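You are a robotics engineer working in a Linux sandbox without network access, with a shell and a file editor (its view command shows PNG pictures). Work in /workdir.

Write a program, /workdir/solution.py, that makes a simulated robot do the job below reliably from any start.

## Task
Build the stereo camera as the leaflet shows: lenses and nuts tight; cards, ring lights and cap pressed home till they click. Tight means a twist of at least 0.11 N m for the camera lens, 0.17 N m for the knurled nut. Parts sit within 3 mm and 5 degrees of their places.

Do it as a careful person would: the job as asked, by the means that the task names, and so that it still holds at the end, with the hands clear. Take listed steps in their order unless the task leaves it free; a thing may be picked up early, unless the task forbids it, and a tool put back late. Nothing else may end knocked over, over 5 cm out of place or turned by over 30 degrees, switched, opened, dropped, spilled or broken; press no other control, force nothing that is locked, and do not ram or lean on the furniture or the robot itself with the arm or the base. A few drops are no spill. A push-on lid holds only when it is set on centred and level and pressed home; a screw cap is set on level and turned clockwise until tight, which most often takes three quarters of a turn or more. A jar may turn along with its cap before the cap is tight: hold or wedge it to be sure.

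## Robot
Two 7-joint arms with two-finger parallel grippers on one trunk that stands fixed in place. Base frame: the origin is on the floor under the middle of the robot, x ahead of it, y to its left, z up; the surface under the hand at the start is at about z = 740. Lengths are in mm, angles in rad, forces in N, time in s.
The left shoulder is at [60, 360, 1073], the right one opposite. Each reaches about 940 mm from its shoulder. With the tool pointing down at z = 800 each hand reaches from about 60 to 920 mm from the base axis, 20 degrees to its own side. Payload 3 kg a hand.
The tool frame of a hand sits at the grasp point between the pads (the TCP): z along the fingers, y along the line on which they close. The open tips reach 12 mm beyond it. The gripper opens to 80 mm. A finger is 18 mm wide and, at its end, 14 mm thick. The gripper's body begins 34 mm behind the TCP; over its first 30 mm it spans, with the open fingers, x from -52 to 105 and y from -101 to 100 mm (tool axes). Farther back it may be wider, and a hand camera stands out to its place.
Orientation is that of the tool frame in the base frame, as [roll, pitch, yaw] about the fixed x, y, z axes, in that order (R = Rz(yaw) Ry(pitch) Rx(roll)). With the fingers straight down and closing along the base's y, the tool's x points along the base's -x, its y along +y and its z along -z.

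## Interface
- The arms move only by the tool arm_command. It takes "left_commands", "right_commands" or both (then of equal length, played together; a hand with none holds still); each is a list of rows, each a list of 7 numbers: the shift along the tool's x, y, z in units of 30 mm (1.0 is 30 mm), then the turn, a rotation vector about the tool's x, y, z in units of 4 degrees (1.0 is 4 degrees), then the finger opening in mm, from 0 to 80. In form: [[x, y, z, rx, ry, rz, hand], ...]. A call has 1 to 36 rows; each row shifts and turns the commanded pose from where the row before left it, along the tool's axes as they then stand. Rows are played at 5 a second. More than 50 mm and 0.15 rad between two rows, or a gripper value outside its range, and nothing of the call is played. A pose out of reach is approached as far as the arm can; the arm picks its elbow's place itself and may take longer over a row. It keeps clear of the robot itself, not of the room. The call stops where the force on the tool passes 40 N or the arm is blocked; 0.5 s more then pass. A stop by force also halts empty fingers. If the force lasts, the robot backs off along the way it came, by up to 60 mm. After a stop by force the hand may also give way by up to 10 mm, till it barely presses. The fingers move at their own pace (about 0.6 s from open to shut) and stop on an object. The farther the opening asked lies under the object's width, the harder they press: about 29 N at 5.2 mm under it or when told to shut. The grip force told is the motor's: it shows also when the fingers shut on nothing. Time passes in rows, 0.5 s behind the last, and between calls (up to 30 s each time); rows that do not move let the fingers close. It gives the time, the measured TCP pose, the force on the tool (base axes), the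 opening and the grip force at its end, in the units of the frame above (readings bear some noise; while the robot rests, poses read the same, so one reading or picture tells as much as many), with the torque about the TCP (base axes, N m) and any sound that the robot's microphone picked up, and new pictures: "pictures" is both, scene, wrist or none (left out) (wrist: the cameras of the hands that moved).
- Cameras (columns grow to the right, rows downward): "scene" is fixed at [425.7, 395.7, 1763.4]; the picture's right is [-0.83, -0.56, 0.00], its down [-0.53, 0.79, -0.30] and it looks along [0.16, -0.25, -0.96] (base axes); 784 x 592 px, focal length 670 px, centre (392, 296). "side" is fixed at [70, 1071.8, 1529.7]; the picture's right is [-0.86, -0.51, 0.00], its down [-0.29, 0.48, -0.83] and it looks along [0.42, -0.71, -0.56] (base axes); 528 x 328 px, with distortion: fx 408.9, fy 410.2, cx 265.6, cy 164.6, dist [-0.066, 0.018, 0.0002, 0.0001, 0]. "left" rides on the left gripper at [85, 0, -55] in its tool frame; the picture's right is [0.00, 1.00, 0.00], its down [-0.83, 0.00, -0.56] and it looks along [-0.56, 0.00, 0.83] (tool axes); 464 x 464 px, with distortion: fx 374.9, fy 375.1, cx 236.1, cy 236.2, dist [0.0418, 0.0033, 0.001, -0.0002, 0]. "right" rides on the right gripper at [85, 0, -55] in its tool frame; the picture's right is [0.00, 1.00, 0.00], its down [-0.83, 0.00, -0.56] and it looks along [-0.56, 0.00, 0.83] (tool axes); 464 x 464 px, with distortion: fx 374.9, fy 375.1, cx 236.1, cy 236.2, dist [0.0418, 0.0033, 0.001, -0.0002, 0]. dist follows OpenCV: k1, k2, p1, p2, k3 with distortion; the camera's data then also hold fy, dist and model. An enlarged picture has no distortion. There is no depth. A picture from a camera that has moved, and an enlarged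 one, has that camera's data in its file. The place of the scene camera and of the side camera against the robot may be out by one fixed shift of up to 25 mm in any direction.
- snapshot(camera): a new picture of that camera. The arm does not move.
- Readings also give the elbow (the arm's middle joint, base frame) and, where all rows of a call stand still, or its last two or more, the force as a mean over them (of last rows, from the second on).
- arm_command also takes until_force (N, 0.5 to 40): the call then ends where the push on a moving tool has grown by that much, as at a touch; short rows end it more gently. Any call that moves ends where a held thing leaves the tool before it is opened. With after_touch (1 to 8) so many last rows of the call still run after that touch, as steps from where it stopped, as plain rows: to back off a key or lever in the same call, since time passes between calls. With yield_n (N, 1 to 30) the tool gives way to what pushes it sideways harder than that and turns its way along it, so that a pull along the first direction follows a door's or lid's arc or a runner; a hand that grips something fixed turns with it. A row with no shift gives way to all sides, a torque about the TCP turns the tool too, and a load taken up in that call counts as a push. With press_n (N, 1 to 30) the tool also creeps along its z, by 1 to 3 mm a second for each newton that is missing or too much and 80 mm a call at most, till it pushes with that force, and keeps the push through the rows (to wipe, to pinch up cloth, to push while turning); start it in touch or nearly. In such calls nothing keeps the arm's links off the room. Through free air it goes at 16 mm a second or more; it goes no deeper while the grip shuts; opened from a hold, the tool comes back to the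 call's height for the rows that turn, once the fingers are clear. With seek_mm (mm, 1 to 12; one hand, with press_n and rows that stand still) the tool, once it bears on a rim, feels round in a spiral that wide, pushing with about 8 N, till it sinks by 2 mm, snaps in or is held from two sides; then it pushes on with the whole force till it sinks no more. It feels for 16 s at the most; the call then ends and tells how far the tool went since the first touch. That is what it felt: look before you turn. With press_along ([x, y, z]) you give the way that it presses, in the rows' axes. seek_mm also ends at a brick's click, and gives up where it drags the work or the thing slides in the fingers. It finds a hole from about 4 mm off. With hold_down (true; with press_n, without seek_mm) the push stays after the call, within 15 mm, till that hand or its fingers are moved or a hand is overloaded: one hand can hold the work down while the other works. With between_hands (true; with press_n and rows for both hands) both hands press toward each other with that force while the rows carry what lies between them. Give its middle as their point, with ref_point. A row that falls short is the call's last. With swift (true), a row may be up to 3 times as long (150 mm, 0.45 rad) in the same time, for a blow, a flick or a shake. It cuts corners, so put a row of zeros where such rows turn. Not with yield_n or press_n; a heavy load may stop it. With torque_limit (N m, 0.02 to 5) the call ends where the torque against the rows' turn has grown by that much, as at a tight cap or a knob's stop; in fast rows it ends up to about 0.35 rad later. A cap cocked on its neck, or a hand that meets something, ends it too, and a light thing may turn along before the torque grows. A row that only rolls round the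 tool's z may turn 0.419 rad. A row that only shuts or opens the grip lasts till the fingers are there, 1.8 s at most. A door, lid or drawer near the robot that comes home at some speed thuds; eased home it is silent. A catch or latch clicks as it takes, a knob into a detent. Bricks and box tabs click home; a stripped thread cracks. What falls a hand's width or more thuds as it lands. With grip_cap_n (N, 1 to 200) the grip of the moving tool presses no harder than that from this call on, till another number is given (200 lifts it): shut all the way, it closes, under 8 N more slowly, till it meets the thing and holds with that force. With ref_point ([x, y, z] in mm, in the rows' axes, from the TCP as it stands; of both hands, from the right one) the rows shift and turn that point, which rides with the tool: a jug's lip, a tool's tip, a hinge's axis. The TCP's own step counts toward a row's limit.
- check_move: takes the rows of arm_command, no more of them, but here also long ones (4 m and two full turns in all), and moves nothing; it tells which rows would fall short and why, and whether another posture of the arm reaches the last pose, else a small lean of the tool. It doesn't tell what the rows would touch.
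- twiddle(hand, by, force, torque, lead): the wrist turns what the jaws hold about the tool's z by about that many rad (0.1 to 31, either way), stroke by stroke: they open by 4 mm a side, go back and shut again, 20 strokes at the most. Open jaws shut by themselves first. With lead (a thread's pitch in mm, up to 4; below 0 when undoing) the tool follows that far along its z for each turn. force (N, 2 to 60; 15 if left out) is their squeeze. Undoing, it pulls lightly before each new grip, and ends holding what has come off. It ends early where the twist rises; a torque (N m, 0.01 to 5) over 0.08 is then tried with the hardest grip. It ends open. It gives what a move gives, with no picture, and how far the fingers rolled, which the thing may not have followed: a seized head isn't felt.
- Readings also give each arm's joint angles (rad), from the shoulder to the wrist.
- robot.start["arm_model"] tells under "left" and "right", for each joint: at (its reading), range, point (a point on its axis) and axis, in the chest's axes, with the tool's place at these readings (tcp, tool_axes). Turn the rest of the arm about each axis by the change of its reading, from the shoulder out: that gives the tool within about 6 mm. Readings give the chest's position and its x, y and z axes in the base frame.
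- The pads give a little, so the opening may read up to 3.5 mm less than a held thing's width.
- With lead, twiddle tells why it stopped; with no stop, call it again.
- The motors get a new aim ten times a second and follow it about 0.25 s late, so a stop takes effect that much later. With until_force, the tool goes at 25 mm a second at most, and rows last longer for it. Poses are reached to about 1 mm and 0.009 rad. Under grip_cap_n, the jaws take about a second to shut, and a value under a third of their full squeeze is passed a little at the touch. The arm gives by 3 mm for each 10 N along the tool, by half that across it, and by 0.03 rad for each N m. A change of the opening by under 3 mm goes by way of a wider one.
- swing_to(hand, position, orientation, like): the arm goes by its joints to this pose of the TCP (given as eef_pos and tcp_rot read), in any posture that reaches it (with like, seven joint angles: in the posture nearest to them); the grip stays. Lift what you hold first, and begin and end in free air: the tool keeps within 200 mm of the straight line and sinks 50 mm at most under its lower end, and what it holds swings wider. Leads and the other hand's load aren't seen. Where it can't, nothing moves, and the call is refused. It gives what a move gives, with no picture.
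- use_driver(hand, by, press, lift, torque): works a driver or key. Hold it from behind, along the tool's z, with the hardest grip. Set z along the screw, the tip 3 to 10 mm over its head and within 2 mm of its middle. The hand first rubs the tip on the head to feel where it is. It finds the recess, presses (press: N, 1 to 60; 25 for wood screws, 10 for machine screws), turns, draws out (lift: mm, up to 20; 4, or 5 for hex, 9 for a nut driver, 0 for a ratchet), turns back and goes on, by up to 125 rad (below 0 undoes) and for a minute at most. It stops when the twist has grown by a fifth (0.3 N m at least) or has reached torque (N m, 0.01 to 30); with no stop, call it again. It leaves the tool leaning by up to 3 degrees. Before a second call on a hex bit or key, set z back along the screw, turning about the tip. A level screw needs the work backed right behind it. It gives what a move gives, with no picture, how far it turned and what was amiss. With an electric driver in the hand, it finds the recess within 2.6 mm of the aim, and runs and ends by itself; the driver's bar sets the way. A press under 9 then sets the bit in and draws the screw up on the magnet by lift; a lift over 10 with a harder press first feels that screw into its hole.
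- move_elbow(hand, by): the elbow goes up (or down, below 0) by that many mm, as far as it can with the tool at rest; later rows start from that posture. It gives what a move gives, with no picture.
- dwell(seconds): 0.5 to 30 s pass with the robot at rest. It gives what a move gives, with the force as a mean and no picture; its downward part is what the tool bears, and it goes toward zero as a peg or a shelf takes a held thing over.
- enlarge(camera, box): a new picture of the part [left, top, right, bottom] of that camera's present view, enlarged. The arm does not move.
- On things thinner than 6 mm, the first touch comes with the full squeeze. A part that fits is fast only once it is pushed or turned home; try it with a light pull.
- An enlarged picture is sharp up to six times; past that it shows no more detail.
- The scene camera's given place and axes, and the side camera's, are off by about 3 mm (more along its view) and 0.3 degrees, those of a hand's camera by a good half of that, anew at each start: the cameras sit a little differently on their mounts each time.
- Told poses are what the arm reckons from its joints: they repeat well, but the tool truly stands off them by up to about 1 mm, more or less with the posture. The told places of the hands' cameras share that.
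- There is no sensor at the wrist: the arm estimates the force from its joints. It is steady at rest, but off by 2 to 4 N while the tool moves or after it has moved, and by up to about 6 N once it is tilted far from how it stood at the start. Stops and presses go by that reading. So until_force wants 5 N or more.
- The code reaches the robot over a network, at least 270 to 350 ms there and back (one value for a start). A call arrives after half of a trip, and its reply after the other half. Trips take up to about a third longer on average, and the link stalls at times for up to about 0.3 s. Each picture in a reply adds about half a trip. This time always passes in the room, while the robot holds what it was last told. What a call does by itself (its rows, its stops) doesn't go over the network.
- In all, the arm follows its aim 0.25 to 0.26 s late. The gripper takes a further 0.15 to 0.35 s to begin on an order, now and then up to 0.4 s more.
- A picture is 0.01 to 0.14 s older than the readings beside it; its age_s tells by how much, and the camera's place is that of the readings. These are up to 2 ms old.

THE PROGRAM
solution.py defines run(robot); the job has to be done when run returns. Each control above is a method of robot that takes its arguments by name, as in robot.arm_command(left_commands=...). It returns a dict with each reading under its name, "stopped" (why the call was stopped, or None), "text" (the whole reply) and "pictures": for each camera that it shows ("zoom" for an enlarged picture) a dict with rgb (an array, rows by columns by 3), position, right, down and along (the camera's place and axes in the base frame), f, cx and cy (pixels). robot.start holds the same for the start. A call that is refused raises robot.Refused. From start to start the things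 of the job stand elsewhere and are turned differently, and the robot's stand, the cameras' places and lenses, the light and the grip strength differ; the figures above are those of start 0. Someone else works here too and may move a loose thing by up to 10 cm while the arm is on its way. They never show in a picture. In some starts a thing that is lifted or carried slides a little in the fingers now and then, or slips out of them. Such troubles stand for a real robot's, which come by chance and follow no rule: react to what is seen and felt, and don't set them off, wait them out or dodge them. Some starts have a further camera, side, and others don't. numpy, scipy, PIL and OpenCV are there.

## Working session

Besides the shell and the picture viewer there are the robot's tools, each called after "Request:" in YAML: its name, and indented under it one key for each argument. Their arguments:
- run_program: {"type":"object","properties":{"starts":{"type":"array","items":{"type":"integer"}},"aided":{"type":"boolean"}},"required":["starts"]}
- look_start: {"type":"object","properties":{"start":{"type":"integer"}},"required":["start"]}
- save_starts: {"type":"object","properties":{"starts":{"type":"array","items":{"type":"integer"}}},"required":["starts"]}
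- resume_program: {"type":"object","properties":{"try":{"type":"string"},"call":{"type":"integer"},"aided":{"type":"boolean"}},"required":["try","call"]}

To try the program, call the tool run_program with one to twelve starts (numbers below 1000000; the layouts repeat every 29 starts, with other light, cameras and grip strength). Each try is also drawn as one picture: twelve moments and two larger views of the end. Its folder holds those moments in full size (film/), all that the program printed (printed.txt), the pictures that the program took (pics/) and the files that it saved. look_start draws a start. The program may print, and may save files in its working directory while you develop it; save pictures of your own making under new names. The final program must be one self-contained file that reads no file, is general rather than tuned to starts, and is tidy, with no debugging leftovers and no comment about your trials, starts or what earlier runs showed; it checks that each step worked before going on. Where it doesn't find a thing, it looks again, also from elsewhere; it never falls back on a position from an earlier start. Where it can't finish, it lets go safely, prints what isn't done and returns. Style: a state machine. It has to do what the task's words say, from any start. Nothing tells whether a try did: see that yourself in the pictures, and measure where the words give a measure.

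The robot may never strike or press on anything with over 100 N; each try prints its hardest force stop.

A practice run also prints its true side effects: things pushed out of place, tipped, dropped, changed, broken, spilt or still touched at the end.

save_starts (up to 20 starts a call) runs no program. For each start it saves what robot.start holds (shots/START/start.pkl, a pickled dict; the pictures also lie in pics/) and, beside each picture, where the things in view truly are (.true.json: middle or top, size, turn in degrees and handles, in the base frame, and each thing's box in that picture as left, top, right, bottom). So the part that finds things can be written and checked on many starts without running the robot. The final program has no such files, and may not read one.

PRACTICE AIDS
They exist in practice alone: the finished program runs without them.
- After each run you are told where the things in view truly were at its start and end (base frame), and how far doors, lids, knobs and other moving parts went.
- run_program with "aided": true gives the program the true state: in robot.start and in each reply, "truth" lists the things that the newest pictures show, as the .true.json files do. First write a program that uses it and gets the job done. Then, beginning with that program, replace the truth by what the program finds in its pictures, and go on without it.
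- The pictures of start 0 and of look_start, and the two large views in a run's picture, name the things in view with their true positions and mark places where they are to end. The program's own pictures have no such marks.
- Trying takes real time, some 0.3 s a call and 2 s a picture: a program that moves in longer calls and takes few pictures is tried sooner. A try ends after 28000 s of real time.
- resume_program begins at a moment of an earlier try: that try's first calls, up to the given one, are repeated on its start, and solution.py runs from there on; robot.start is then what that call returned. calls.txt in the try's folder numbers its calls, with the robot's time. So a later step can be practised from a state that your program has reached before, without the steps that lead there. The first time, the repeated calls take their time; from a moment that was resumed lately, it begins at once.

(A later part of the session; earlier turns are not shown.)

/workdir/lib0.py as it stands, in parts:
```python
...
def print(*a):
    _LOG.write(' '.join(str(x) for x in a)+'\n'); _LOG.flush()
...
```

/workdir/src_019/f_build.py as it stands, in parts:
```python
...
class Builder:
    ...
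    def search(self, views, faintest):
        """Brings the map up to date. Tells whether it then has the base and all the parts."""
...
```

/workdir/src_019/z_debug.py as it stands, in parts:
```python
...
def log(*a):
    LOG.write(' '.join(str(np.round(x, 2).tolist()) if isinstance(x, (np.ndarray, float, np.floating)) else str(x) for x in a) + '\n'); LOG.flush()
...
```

```bash
cd /workdir; grep -v "^   \. " runs/021_start12/log.txt | cut -c1-300
```

```text
start [573.3, 282.1, 780.5, -115.85, -26.18, 0.08]
R t: 803.2
left_eef_pos: [573.2, 282.2, 778.1]
left_tcp_rot: [3.136, 0.452, 1.115]
left_wrist_force: [2.2, 1.9, 0.8]
left_mean force: [0.92, 2.16, 1.14]
left_wrist_torque: [0.07, 0.3, -0.24]
left_grip_width: 24.1
left_grip_force: 31.1
left_joint angles: [-0.286, 0.565, 0.34, 2.164, 0.379, 0.667, -2.328]
left_elbow: [293.2, 400.1, 1297.9]
right_eef_pos: [420.5, -570.4, 1040.7]
right_tcp_rot: [3.142, 0.002, 3.142]
right_wrist_force: [0.3, 0.2, -0.8]
right_mean force: [0.4, 0.21, -0.64]
right_wrist_torque: [-0.05, 0.02, -0.16]
right_grip_width: 45.1
right_grip_force: 0.0
right_joint angles: [-0.476, -0.36, -0.051, 2.534, -0.021, 0.965, -0.511]
right_elbow: [28.0, -347.9, 1398.1]
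chest position: [-0.1, 0.1, 1072.9]
chest axes: [[1.0, 0.0, 0.0], [0.0, 1.0, 0.0], [0.0, 0.0, 1.0]]
R closed [-0.19, -0.18, -0.22, -0.03, 0.01] turned [0.0, 0.0, -0.22, -0.07, -0.09, 0.0, -0.24] open [-0.22, -0.25, -0.29, -0.26, -0.28]
R closed [0.04, -0.01, -0.16, -0.02, -0.2] turned [-0.02, -0.08, -0.05, -0.26, -0.3, -0.28, -0.02] open [-0.05, -0.06, -0.1, -0.04, -0.08]
R slow1 0.10:S29 0.14:S1 0.18:S3 0.14:S3 0.18:S11
R slow2 0.10:S3 0.14:S35 0.18:S3 0.14:S6 0.18:S5
R ramp 0.10:S3 0.14:-- 0.18:-- 0.14:-- 0.18:--
R wait 0.10:S8 0.14:-- 0.18:-- 0.14:-- 0.18:--
R back 0.10:S0 0.14:S0 0.18:S0 0.14:S0 0.18:S0
T [('base', [601.0, 144.0, 752.0], -79.0), (' nut', [574.0, 281.0, 765.0], 149.0)]
```

```bash
cd /workdir && cat > sd.py <<'E'
import re,sys,glob
kind=sys.argv[2]
for f in sorted(glob.glob('runs/%s_start*/log.txt'%sys.argv[1])):
    L=open(f).read().split('\n== ')
    cur=None
    for b in L:
        ls=b.split('\n'); st=ls[0].split()[0]
        m=re.search(r'plan (\w+) (.*?) (step|resume|tumble|relocate)',b)
        if m: cur=(m[1][0],m[2],m[3]); pz=None
        if not cur or kind not in cur[1] or cur[2]!='step': continue
        P=[(re.search(r'\{.*?\}',l),[float(x) for x in re.search(r'\[(.*?)\] F',l)[1].split(',')],'stopped' in l,l) for l in ls if l.startswith('   . ') and '] F' in l]
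        if st=='grasp' and P: pz=P[-1][1][2]
        if st=='carry':
            ml=re.findall(r'measure_load .*? score (\S+) n (\d+) moved \[(.*?)\]',b); la=re.findall(r'locate_assembly .*? score (\S+) .*? at \[(.*?)\]',b)
            info='load '+' | '.join('%s [%s]'%(a,c.replace(' ','')) for a,_,c in ml)+' basez %s'%(la[1][1].split(',')[2] if len(la)>1 else '')
        if st=='set_down' and pz: print(f.split('/')[1][4:],cur[0],'pick %.1f'%pz,' '.join('%s%.1f'%('seek' if p[0] and 'seek' in p[0][0] else '',p[1][2]-pz) for p in P[2:]),info,'FAIL' if '!!' in b else '')
        if st=='start_thread' and P: print('        thread %.1f'%(P[0][1][2]-pz))
E
python sd.py 019 nut | paste - - | cut -c1-170
```

```text
start0 r pick 758.2 22.8 load 0.58 [-0.14,-0.22,-0.2] | 0.62 [-1.06,0.93,-0.67] basez  739.89 	        thread 22.6
start0 l pick 756.8 23.0 load 0.67 [0.03,-0.31,0.43] | 0.75 [-0.08,-0.3,0.65] basez  739.31 	        thread 22.8
start1 l pick 757.0 23.4 load 0.82 [-0.15,-0.4,0.25] | 0.78 [0.09,-0.67,0.16] basez  740.01 	        thread 23.3
start1 r pick 757.2 23.0 load 0.69 [-0.4,0.06,0.36] | 0.70 [-1.07,0.92,0.35] basez  739.52 	        thread 22.8
start11 l pick 756.5 21.5 load 0.25 [0.57,-0.41,0.88] | 0.80 [0.24,-0.24,1.72] basez  739.77 	        thread 21.4
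start11 r pick 757.1 23.0 load 0.51 [-0.3,0.14,0.43] | 0.54 [-0.14,0.2,0.85] basez  739.33 	        thread 22.7
start12 l pick 756.9 22.9 load 0.60 [0.27,-0.21,0.45] | 0.70 [0.01,-0.15,0.83] basez  740.32 	        thread 22.7
start15 r pick 757.9 23.0 load 0.58 [0.14,-0.03,-0.09] | 0.65 [-0.34,0.31,-0.23] basez  740.15 	        thread 22.6
start15 l pick 758.5 23.0 23.0 seek22.7 load 0.49 [-0.44,0.01,-0.32] | 0.53 [-0.49,0.12,-0.74] basez  739.72 	        thread 22.7
start2 l pick 756.9 22.9 load 0.83 [0.34,-0.31,0.66] | 0.81 [0.56,-0.65,0.88] basez  740.25 	        thread 22.7
start2 r pick 757.7 22.9 load 0.60 [-0.35,-0.02,0.23] | 0.59 [-0.64,0.54,0.38] basez  739.85 	        thread 22.7
start3 l pick 756.7 23.6 load 0.80 [-0.05,-0.16,0.17] | 0.80 [0.13,-0.5,0.16] basez  740.01 	        thread 23.6
start3 r pick 755.8 25.1 22.8 load 0.23 [-0.06,0.0,0.07] | 0.63 [-1.13,1.33,1.9] basez  739.5 	        thread 22.7
start4 l pick 757.0 22.9 load 0.61 [0.52,-0.11,0.51] | 0.66 [1.22,-1.09,0.61] basez  740.01 	        thread 22.7
start4 r pick 756.4 22.6 load 0.13 [-0.36,0.3,0.59] | 0.66 [-0.38,0.5,1.44] basez  739.43 	        thread 22.7
start6 r pick 757.6 22.6 load 0.47 [-0.3,-0.02,0.1] | 0.45 [-0.78,0.85,0.81] basez  739.7 	        thread 22.4
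start6 l pick 757.0 25.0 24.9 seek22.3 load 0.65 [0.2,-0.41,0.56] | 0.75 [0.37,-0.71,0.78] basez  738.42 	        thread 22.1
start8 l pick 756.2 22.8 load 0.26 [0.22,-0.11,0.18] | 0.75 [0.33,-1.06,1.93] basez  740.43 	        thread 22.4
start8 r pick 757.2 22.7 load 0.56 [-0.32,0.16,0.4] | 0.60 [-0.66,0.7,0.56] basez  739.85 	        thread 22.7
start9 l pick 756.9 22.5 load 0.16 [0.57,-0.23,0.62] | 0.73 [0.83,-0.51,1.37] basez  739.89 	        thread 22.5
start9 r pick 755.9 23.0 load 0.04 [-0.3,0.08,0.31] | 0.56 [0.05,0.12,1.34] basez  739.5 	        thread 22.8
```

```bash
cd /workdir && ls && wc -l src/*.py && cat build.sh
```

```text
__pycache__
brief.sh
build.sh
collect1.py
crop.py
dev.py
drops.py
ed.py
exp2.py
exp3.py
exp_common.py
exp_drop.py
exp_head.py
exp_nut.py
fake.py
leaf.py
lib0.py
lib1.py
meas.py
mont.py
pics
rat.py
rect.py
runs
sd.py
short.sh
shots
solution.py
src
src_017
src_019
start0
t1.py
t10.py
t11.py
t2.py
t3.py
t4.py
t5.py
t6.py
t7.py
t8.py
t9.py
tab.py
v
viewdata.py
viewsurvey.py
why.sh
   263 src/a_shapes.py
   236 src/b_vision.py
   197 src/c_survey.py
   203 src/c_tumbled.py
   214 src/d_arm.py
   523 src/e_plan.py
   565 src/f_build.py
    77 src/z_debug.py
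  2278 total
#!/bin/bash
# build.sh [debug] [extra file]
cd /workdir
cat src/[a-y]_*.py > solution.py
if [ "$1" = debug ]; then
  echo "STATES_TO_LOG = [n for n in 'survey calibrate choose examine sight approach grasp carry set_down put_down fasten start_thread spin ratchet push_home inspect tick_off recover finish'.split() if hasattr(Builder, n)]" >> solution.py
  cat src/z_debug.py >> solution.py
  [ -n "$2" ] && cat $2 >> solution.py
fi
python -m py_compile solution.py && wc -l solution.py
```

```bash
cd /workdir && cat src/f_build.py
```

```text
# ---------------------------------------------------------------------------------------------
# The state machine
# ---------------------------------------------------------------------------------------------

SEARCH_ORDER = ('hood', 'leaflet', 'green card', 'blue card', 'holder', 'ring light', 'projector',
                'cube', 'filter', 'cap', 'nut', 'lens')
HOLDER_FLOOR = TABLE + 5
CLEAR_HEIGHT = TABLE + 92       # above any loose part
SEATED = 2.2                    # how far from home a part may be seen and count as there
MOST_SETBACKS, MOST_CHOICES = 12, 50    # for one step

# Where the hands look from, as [x, y, z, yaw, tilt]: first from the robot's side, then from others.
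FIRST_VIEWS = {'left': [(620, 480, 1150, 0, 20), (740, 300, 1100, 0, 0), (620, 180, 1150, 0, 20)],
               'right': [(620, -340, 1150, 0, 20), (740, -160, 1100, 0, 0), (620, -100, 1150, 0, 20)]}
OTHER_VIEWS = {'left': [(720, 620, 1060, 30, 15), (790, 380, 1060, -90, 15), (770, 160, 1060, -90, 15),
                        (520, 200, 1060, -90, 25)],
               'right': [(720, -400, 1060, -30, 15), (790, -300, 1060, 90, 15), (770, -130, 1060, 90, 15),
                         (520, -150, 1060, 90, 25)]}


class Builder:
    """Works through the leaflet. Each state is a method that returns the next one."""

    def __init__(self, robot):
        self.robot = robot
        self.arms = [Arm(robot, 'left'), Arm(robot, 'right')]
        self.base, self.mounted, self.loose, self.fixtures = None, [], [], {}
        self.tabletop, self.mirages = None, []
        self.move, self.stale = None, False
        self.begin_step()

    def begin_step(self):
        self.setbacks, self.choices, self.failed = 0, 0, []
        self.watchful, self.fastened = True, False

    def run(self):
        state = self.survey
        while state and self.setbacks <= MOST_SETBACKS + 3:
            try:
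                state = state()
            except (Setback, self.robot.Refused) as trouble:
                print(f'Setback: {trouble}')
                self.setbacks += 1
                state = self.recover
        for kind, _ in STEPS[len(self.mounted):]:
            print(f'Not done: {kind}')

    @property
    def assembly(self):
        return [self.base] + self.mounted if self.base else []

    @property
    def scene(self):
        return self.assembly + self.loose + list(self.fixtures.values())

    @property
    def missing(self):
        """The kinds of the parts that are still to be fitted and are not on the map."""
        wanted = Counter(kind for kind, _ in STEPS[len(self.mounted):])
        return list((wanted - Counter(thing.kind for thing in self.loose)).elements())

    def seat(self):
        """Where the part of the present step belongs, judged from the part that takes it."""
        kind, along = step = STEPS[len(self.mounted)]
        seat = nominal_seat(self.base, step)
        host = self.host(seat)
        seat.position[:2] = host.to_room([0 if host.kind == 'cube' else along, 0, 0])[:2]
        return seat

    def host(self, seat):
        return min((thing for thing in self.assembly if thing.kind == SEATINGS[seat.kind].host),
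                   key=lambda thing: np.linalg.norm(thing.position - seat.position))

    # ----- Getting about -----

    def clear_height(self, arm, poses):
        """The least height of the TCP at which hand and load clear everything at these poses."""
        load = [arm.load.outline(10.0)] if arm.load else []
        points = np.vstack([BODY_POINTS, finger_points(round(arm.opening))] + load)
        poses = np.array([at_height(pose, 0) for pose in poses])
        height = 16 - Ground(self.scene).headroom(poses, points, 18).min()
        if arm.load and self.move.is_on_the_spot:
            return height
        return max(height, CLEAR_HEIGHT - TABLE - BARE_TABLE.headroom(poses, points, 2).min())

    def travel(self, arm, goal):
        """Takes a hand over everything to a pose, or as far down toward it as is clear."""
        for other in self.arms:
            if other is not arm or arm.is_wound and not arm.load:
                self.park(other)
        self.cross(arm, goal)

    def cross(self, arm, goal):
        pace, goal = LADEN if arm.load else SWIFT, np.array(goal, float)
        goal = arm.drawn_in([at_height(goal, max(goal[2], self.clear_height(arm, [goal])))])[0]
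        start, change = arm.pose, goal - arm.pose
        count = int(max(np.linalg.norm(change[:2]) / pace[0], np.linalg.norm(change[3:]) / pace[1])) + 1
        first = at_height(start, max(start[2], min(goal[2], CLEAR_HEIGHT)))
        path = np.linspace(first, goal, 3 * count + 1)
        path[:, 2] = np.maximum(path[:, 2], self.clear_height(arm, arm.drawn_in(path)))
        if path[0, 2] > start[2] + 1:
            arm.to_height(path[0, 2], LADEN if arm.load else STEADY).wait()
        for pose in arm.drawn_in(path[3::3]):
            arm.to(pose, (1.4 * pace[0], pace[1] + 0.1))
        if path[-1, 2] > goal[2] + 1:
            arm.wait().to(goal, STEADY)
        arm.wait().play(swift=pace is SWIFT)
        if np.abs(arm.measured - goal).max() > 3:
            arm.to(goal).wait().play()
        if np.abs(arm.measured - goal).max() > 6:
            self.failed.append((arm, goal))
            raise OutOfReach(f'the {arm.side} arm fell short')

    def park(self, arm):
        rest = np.array([420, 570 * arm.sign, 1040, 0, 0, 0])
        if np.abs(arm.pose - rest).max() > 10:
            with suppress(Setback):
                self.cross(arm, rest)
        if arm.is_wound or np.abs(arm.pose - rest).max() > 10:
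            arm.to_height(max(arm.pose[2], rest[2])).play()
            arm.unwind(rest)

    # ----- Looking -----

    def look_from(self, arm, pose):
        """A picture from a pose, or from as near to it as the arm gets."""
        with suppress(OutOfReach):
            self.travel(arm, pose)
        return arm.look()

    def observe(self, arm):
        """Takes a picture, and notes if it shows something near the hand that is not on the map."""
        view = arm.look()
        if self.watchful:
            survey = Survey([view])
            for thing in self.scene + ([arm.held] if arm.load else []):
                survey.explain(thing, 10.0)
            strange = survey.share(set(HUES) - {'table', 'blue'}, TABLE + 10) > 0.8
            near = np.linalg.norm(GRID - arm.pose[:2], axis=2) < 220
            strange = (strange & near & self.tabletop).astype(np.uint8)
            self.stale |= bool(cv2.erode(strange, np.ones((4, 4), np.uint8)).any())
        return view

    def locate_assembly(self, view, seat, load=()):
        """Fits what is built so far, above all around a seat."""
        group = [thing.copy() for thing in self.assembly]
        rest = without(self.scene, *self.assembly) + list(load)
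        fit([view], group, rest, on_table(self.base, 4, 1.0), focus=seat.position)
        rise = slide(Z, 0.7)
        score, count = fit([view], group, rest, on_table(self.base, 1, 0.5) + [rise], False, seat.position)
        if score < 0.3 or count < 60:
            raise Setback('the base is not where it was')
        self.base, self.mounted = group[0], group[1:]
        host = self.host(seat)
        if host is not self.base:
            ways = [slide(X, 0.4), slide(Y, 0.4), swivel(Z, 0.2)]
            fit([view], [host], self.assembly + rest, ways, False, seat.position)

    def measure_load(self, arm, view):
        """Fits the held part, to learn how it lies in the fingers."""
        along, across, _ = turn(Z, arm.pose[3]).T
        firm = [slide(along, 0.8), slide(across, 0.7), slide(Z, 0.4), swivel(across, 0.3)]
        slipped = [slide(along, 4), slide(Z, 5), swivel(across, 6), slide(across, 0.7)]
        tries = []
        for ways, handicap in ((firm, 0.0), (slipped, 0.1)):
            part = arm.held
            ways = ways + ([] if part.looks_round else [swivel(Z, 0.5)])
            tries.append((fit([view], [part], self.scene, ways)[0] - handicap, part))
        score, part = max(tries, key=lambda item: item[0])
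        if score > 0.3:
            arm.load = in_tool(part, arm.measured)

    def search(self, views, faintest):
        """Brings the map up to date. Tells whether it then has the base and all the parts."""
        survey = Survey(views)
        self.tabletop = survey.tabletop if self.tabletop is None else self.tabletop
        if not self.find_assembly(survey):
            return False
        for thing in self.assembly:
            survey.explain(thing)
        self.loose = [thing for thing in self.loose
                      if thing.certainty == GUESSED or survey.still_shows(thing, self.scene)]
        for thing in self.loose:
            survey.explain(thing)
        for kind in SEARCH_ORDER:
            (self.find_standing if kind in SEATINGS else self.find_fixture)(survey, kind)
        for kind in self.missing:
            if kind == self.seat().kind or sum(mirage.kind == kind for mirage in self.mirages) < 2:
                merit, guess = likeliest_place(kind, views, self.scene, self.tabletop, self.mirages)
                self.loose += [guess] if merit > faintest else []
        return not self.missing

    def find_assembly(self, survey):
        if self.mounted:
            group = self.assembly
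            view = survey.best_view(self.base, self.loose)
            if fit([view], group, [], on_table(self.base, 5, 2))[0] > 0.45:
                return True
        anchor = next((thing for thing in self.mounted if thing.kind == 'hood'), self.base)
        model = standing(anchor.kind, 0, 0, 0, anchor.position[2]) if anchor else standing('base', 0, 0)
        found = [thing for sure, thing in survey.find(model, 1, []) if sure > 0.4]
        if found and self.mounted:
            twist = swivel(Z, wrap(found[0].yaw - anchor.yaw, SYMMETRY[anchor.kind]))
            twist[:2] = (found[0].position - anchor.position)[:2]
            pivot = anchor.position
            for thing in self.assembly:
                thing.shift(twist, pivot)
        elif found:
            self.base = found[0]
        return bool(found)

    def find_standing(self, survey, kind):
        """Looks for missing parts as they stand at first. Once one may have fallen, that is a guess."""
        model = standing(kind, 0, 0, 0, HOLDER_FLOOR if 'card' in kind else TABLE)
        for sure, thing in survey.find(model, self.missing.count(kind), self.scene):
            if sure * credit(thing.middle, kind, self.mirages) > (0.5 if self.move else 0.28):
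                thing.certainty = GUESSED if self.move else PRESUMED
                self.loose.append(thing)
                survey.explain(thing)

    def find_fixture(self, survey, kind):
        """Notes the leaflet, or the holder that the cards stand in."""
        cards = [thing.position[:2] for thing in self.loose if 'card' in thing.kind]
        if kind not in self.fixtures:
            if kind == 'leaflet' and (board := survey.leaflet()):
                self.fixtures[kind] = board
            if kind == 'holder' and len(cards) == 2 and 45 < np.linalg.norm(cards[1] - cards[0]) < 75:
                yaw = np.degrees(np.arctan2(*(cards[1] - cards[0])[::-1]))
                self.fixtures[kind] = standing(kind, *np.mean(cards, 0), yaw)
        if kind in self.fixtures:
            survey.explain(self.fixtures[kind], 4.0)

    def strike_off(self, thing):
        self.loose.remove(thing)
        self.mirages.append(thing)
        raise Setback(f'the {thing.kind} is not where it was thought to be')

    # ----- States that find out what to do -----

    def survey(self):
        views = []
        for places, faintest in ((FIRST_VIEWS, 0.3), (OTHER_VIEWS, 0.02)):
            views += [self.look_from(arm, [*place, 0]) for arm in self.arms for place in places[arm.side]]
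            if self.search(views, faintest):
                break
        self.stale = False
        if not self.base:
            raise Setback('the base is nowhere to be seen')
        return self.calibrate

    def calibrate(self):
        """Each hand looks at the base from three sides to learn how its camera sits."""
        for arm in self.arms[::-1]:
            if arm.mount is None:
                place, bearing = self.base.position[:2], arm.bearing(self.base.position)
                views = [self.look_from(arm, [*place, 900, bearing + twist, 0, 0])
                         for twist in (0, 80, -80)]
                mount, score, misfit = calibrate(views, self.base, self.scene)
                if score < 0.3 or misfit > 0.9:
                    raise Setback('the base is not where it was')
                arm.mount = mount
        return self.choose

    def choose(self):
        self.choices += 1
        if len(self.mounted) == len(STEPS) or self.choices > MOST_CHOICES:
            return self.finish
        if self.stale:
            self.watchful = False
            return self.survey
        if any(thing.certainty == GUESSED for thing in self.loose):
            return self.examine
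        planner = Planner(self.arms, self.loose, without(self.scene, *self.loose), self.tabletop,
                          self.failed)
        move = planner.next_move(self.base, self.seat(), not self.mounted)
        if not move:
            raise Setback(f'there is no way to fetch a {self.seat().kind}')
        self.move = move
        return self.sight if move.is_step and move.part.kind == 'hood' else self.approach

    def examine(self):
        """Looks at a part from three sides to tell how it lies."""
        guess = next(thing for thing in self.loose if thing.certainty == GUESSED)
        arm = min(self.arms, key=lambda arm: np.linalg.norm(arm.shoulder - guess.middle))
        is_far = np.linalg.norm((arm.shoulder - guess.middle)[:2]) > 760
        twists = np.array([55, 0, -55]) if is_far else np.mean(arm.twist_range) + np.array([115, 0, -115])
        twists = twists + (0, 25, -25)[self.setbacks % 3]
        place = guess.middle + Z * (50 + 1.3 * np.linalg.norm(guess.bounds.half))
        views = [self.look_from(arm, [*place, arm.bearing(place) + twist, 0, 0]) for twist in twists]
        seat = self.seat()
        if seat.distance(guess.middle[None])[0] < 20 and guess.kind != 'hood':
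            self.locate_assembly(views[1], seat)
        sure, part = identify(guess, views, without(self.scene, guess), self.tabletop)
        if sure < 0.5:
            self.strike_off(guess)
        self.loose.remove(guess)
        seat, part.certainty = self.seat(), EXAMINED
        is_fast = self.fastened or part.kind not in THREADS and not SEATINGS[part.kind].clicks
        if is_fast and has_entered(part, seat) and part.position[2] - seat.position[2] < SEATED:
            return self.tick_off
        self.loose.append(part)
        return self.choose

    # ----- States that move a part -----

    def sight(self):
        """The hood hides the base from the hand that holds it, so that hand looks beforehand."""
        arm = self.move.arm
        self.travel(arm, at_height(self.move.place, 900))
        self.locate_assembly(self.observe(arm), self.move.target)
        self.move.target = self.seat()
        return self.approach

    def approach(self):
        """Looks at the part from just above it, and takes aim."""
        move, arm, is_long = self.move, self.move.arm, self.move.part.bounds.half[0] > 100
        arm.opening = min(move.width + (LOOSE if move.is_resumed else WIDE), 80)
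        self.travel(arm, [*move.pick[:2], move.pick[2] + (90 if is_long else 60), move.pick[3],
                          max(move.pick[4], -26), move.pick[5]])
        view, part = self.observe(arm), move.part.copy()
        score, count = fit([view], [part], without(self.scene, move.part),
                           on_table(part, 4, 2 if is_long else 5))
        if score < 0.25 and move.part.certainty == PRESUMED:
            self.strike_off(move.part)
        if score < (0.55 if move.part.certainty == PRESUMED else 0.3) or count < 25:
            self.failed.append((arm, move.pick))
            move.part.certainty = GUESSED
        if self.stale or move.part.certainty == GUESSED:
            return self.choose
        swing = Rotation.from_matrix(part.axes @ move.part.axes.T).as_rotvec(degrees=True)[2]
        move.pick = turned_about(move.pick, move.part.middle, swing)
        move.pick[:3] += part.middle - move.part.middle
        move.part.position, move.part.axes = part.position, part.axes
        for pose in [move.pick] + ([move.place] if abs(move.place[4]) > 28 else []):
            if not arm.reaches([at_height(pose, arm.pose[2]), pose]):
                self.failed.append((arm, pose))
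                return self.choose
        return self.grasp

    def grasp(self):
        move, arm = self.move, self.move.arm
        arm.to_over(move.pick, move.part.corners()[:, 2].max() + 20 - move.pick[2])
        is_stopped = arm.to(move.pick, GUARDED).play(until_force=10) and arm.pose[2] > move.pick[2] + 2
        if not is_stopped:
            arm.grip(0).wait().play(grip_cap_n=200)
        if is_stopped or not arm.grips(move.width):
            self.failed.append((arm, move.pick))
            move.part.certainty = GUESSED
            raise Setback(f'the fingers did not get hold of the {move.part.kind}')
        arm.load, self.fastened = in_tool(move.part, move.pick), False
        self.loose = without(self.loose, move.part)
        self.base = None if move.part is self.base else self.base
        if move.is_resumed:
            return self.fasten
        arm.to_height(arm.pose[2] + 14, (7, 2))
        return self.carry

    def carry(self):
        move, arm = self.move, self.move.arm
        self.travel(arm, move.place)
        self.check_hold(arm)
        if not move.is_tumble:
            view = self.observe(arm)
            self.measure_load(arm, view)
            if move.is_step and arm.load.kind != 'hood':
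                self.locate_assembly(view, move.target, [arm.held])
                move.target = self.seat()
        return self.set_down

    def check_hold(self, arm):
        if not arm.grips(self.move.width):
            raise Setback(f'the {arm.load.kind} has left the fingers')

    def set_down(self):
        """Lowers the part by touch, and feels for the opening if it lands on the rim."""
        move, arm = self.move, self.move.arm
        kind = move.part.kind
        is_slotted = move.is_step or 'card' in kind and not move.is_tumble
        seating = SEATINGS[kind] if is_slotted else Seating(0, 0, 9)
        goal = move.place.copy() if move.is_tumble else arm.pose_for(move.target, move.place)
        goal[2] += THREADS[kind].travel if move.is_step and kind in THREADS else 0
        arm.clicked = False
        arm.to_over(goal, 70 if kind == 'hood' else seating.depth + 18)
        if not arm.to(at_height(goal, goal[2] + seating.depth + 6), GUARDED).play(until_force=9):
            arm.to(at_height(arm.pose + goal - arm.measured, arm.pose[2] - 2), CREEP)
        for force in (6, 12):
            arm.to_height(goal[2] - 0.3 * force - 3, CREEP).play(until_force=force)
            if arm.pose[2] - goal[2] < seating.entered:
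                break
        else:
            if move.is_step:
                arm.wait(3).play(press_n=9, seek_mm=3)
        self.check_hold(arm)
        if arm.measured[2] - goal[2] > seating.entered + (1.5 if kind in THREADS else 0):
            raise Setback(f'the {kind} does not go in')
        return self.fasten if move.is_step else self.put_down

    def let_go(self, part, certainty):
        """Takes a part off the hand's account and puts it on the map."""
        self.move.arm.load, part.certainty = None, certainty
        if part.kind == 'base':
            self.base = part
        else:
            self.loose.append(part)

    def open_hand(self):
        arm = self.move.arm
        arm.grip(max(self.move.width + LOOSE, arm.opening)).wait().to_height(arm.pose[2] + 24, (8, 2))

    def put_down(self):
        move, arm = self.move, self.move.arm
        if move.is_tumble:
            self.let_go(move.target, GUESSED)
        else:
            held = arm.held
            self.let_go(standing(held.kind, *held.position[:2], held.yaw, move.target.position[2]), PRESUMED)
        self.open_hand()
        self.cross(arm, arm.pose)
        return self.choose

    # ----- States that fasten a part in its seat -----

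    def fasten(self):
        move, arm = self.move, self.move.arm
        if move.part.kind in THREADS:
            return self.start_thread
        home = arm.pose_for(move.target, arm.pose)[2]
        self.let_go(move.target, GUESSED)
        if SEATINGS[move.part.kind].clicks or move.is_resumed:
            arm.to_height(home - 8, CREEP).play(until_force=18)
        self.open_hand()
        return self.push_home if SEATINGS[move.part.kind].clicks and not arm.clicked else self.inspect

    def push_home(self):
        """Presses on a part with the fingertips, where the grip was too weak to make it click."""
        move, arm = self.move, self.move.arm
        tip = tool_axes(move.place) @ [-9 * np.sign(round(move.place[4])), 0, 12]
        touch = np.r_[[*move.target.position[:2], move.target.corners()[:, 2].max()] - tip, move.place[3:]]
        above = at_height(touch, touch[2] + 23)
        arm.to_height(above[2]).grip(move.width - 24).to(above).play()
        self.fastened = arm.to_height(touch[2] - 14, CREEP).play(until_force=30)
        arm.to(above, (8, 2))
        return self.inspect

    def start_thread(self):
        """Turns the part under a light push, swaying a little so that it finds the thread."""
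        move, arm = self.move, self.move.arm
        thread, start, centre = THREADS[move.part.kind], arm.pose, arm.held.position
        for index, angle in enumerate(np.linspace(0, thread.stroke, 7)[1:]):
            sway = 0.8 * (index < 5) * np.array([np.cos(2.2 * index), np.sin(2.2 * index), 0, 0, 0, 0])
            arm.to(turned_about(start, centre, -angle) + sway, (5, 8))
        arm.play(press_n=4, **({'torque_limit': thread.torque} if move.is_resumed else {}))
        self.check_hold(arm)
        move.target.position[:2] = arm.held.position[:2]
        self.let_go(move.target, GUESSED)
        return self.ratchet if thread.tilt else self.spin

    def spin(self):
        """Screws a part home with the wrist alone."""
        arm, thread = self.move.arm, THREADS[self.move.part.kind]
        for _ in range(3):
            if arm.twiddle(by=12, force=15, torque=thread.torque, lead=thread.pitch):
                self.fastened = True
                self.open_hand()
                return self.inspect
        raise Setback(f'the {self.move.part.kind} does not get tight')

    def ratchet(self):
        """Screws a part home in short strokes of a leaning hand, which clears the hood."""
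        move, arm = self.move, self.move.arm
        thread, grip = THREADS[move.part.kind], GRIPS[move.part.kind][0]
        end = np.r_[arm.pose[:2], grip.pose(move.target, 0, thread.tilt)[2] + thread.travel - 1, arm.pose[3:]]
        end = turned_about(end, move.target.position, move.place[3] - thread.stroke - end[3])

        def swing(angles):
            for angle in angles:
                arm.to(turned_about(end, move.target.position, angle), (30, 21))

        back = np.linspace(0, thread.stroke, 5)
        arm.grip(move.width + LOOSE).to(end).play()
        for _ in range(int(360 * thread.travel / thread.pitch / thread.stroke / 3)):
            for _ in range(3):
                swing(back[1:])
                arm.grip(move.width - 3.4)
                swing(back[-2::-1])
                arm.wait().grip(move.width + LOOSE)
            arm.play(swift=True)
        firm_stops = 0
        for _ in range(14):
            swing(back[1:])
            arm.wait().play(swift=True)
            arm.grip(0).wait().play(grip_cap_n=31)
            if not arm.grips(move.width):
                break
            swing(np.linspace(thread.stroke, 0, 20)[1:])
            stopped = arm.wait().play(torque_limit=thread.torque)
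            firm_stops += stopped and arm.pose[3] - end[3] > 0.3 * thread.stroke
            arm.grip(move.width + LOOSE).play()
            if firm_stops == 2:
                self.fastened = True
                self.open_hand()
                return self.inspect
            back = np.linspace(arm.pose[3] - end[3], thread.stroke, 5)
        raise Setback(f'the {move.part.kind} does not get tight')

    def inspect(self):
        """Looks whether the part sits where it should. If in doubt, it is left to be examined."""
        move, arm = self.move, self.move.arm
        self.cross(arm, [*move.place[:2], move.place[2] + (95 if move.part.kind == 'hood' else 60),
                         move.place[3], max(move.place[4], -26), 0])
        view = self.observe(arm)
        if move.part.kind != 'hood':
            self.locate_assembly(view, move.target)
        part, across = self.seat(), turn(Z, arm.pose[3])[:, 1]
        score, _ = fit([view], [part], without(self.scene, move.target), [slide(Z, 3), slide(across, 1)])
        is_seen_home = score > 0.5 and abs(part.position[2] - self.seat().position[2]) < SEATED
        if not is_seen_home and not (SEATINGS[part.kind].clicks and arm.clicked):
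            return self.choose
        self.loose.remove(move.target)
        return self.tick_off

    def tick_off(self):
        self.mounted.append(self.seat())
        self.mirages = []
        self.begin_step()
        return self.choose

    # ----- States for when something goes wrong, and for the end -----

    def recover(self):
        """Tries again with what is still held, or puts it back and looks the table over."""
        move = self.move
        for arm in self.arms:
            arm.rows = []
            arm.take_bearings()
            if arm.load and arm.grips(move.width):
                if self.setbacks > MOST_SETBACKS:
                    return self.finish
                arm.to_height(arm.pose[2] + 15, (5, 2))
                move.retries += 1
                if move.retries == 3 or arm.load.kind == 'hood':
                    self.failed.append((arm, move.place))
                    self.move, self.stale = move.undone(), True
                return self.carry
            arm.load = None
            if arm.opening < arm.reading('grip_width') + 4:
                arm.grip(arm.reading('grip_width') + LOOSE).wait()
            arm.to_height(max(arm.pose[2], self.clear_height(arm, [arm.pose])), (15, 2)).play()
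        return self.survey if self.setbacks <= MOST_SETBACKS else self.finish

    def finish(self):
        """Sets down whatever is still held, and takes both hands clear."""
        for arm in self.arms:
            if arm.load:
                arm.to_height(TABLE, GUARDED).play(until_force=8)
                self.let_go(arm.held, GUESSED)
                self.open_hand()
        for arm in self.arms:
            self.park(arm)


def run(robot):
    Builder(robot).run()
```

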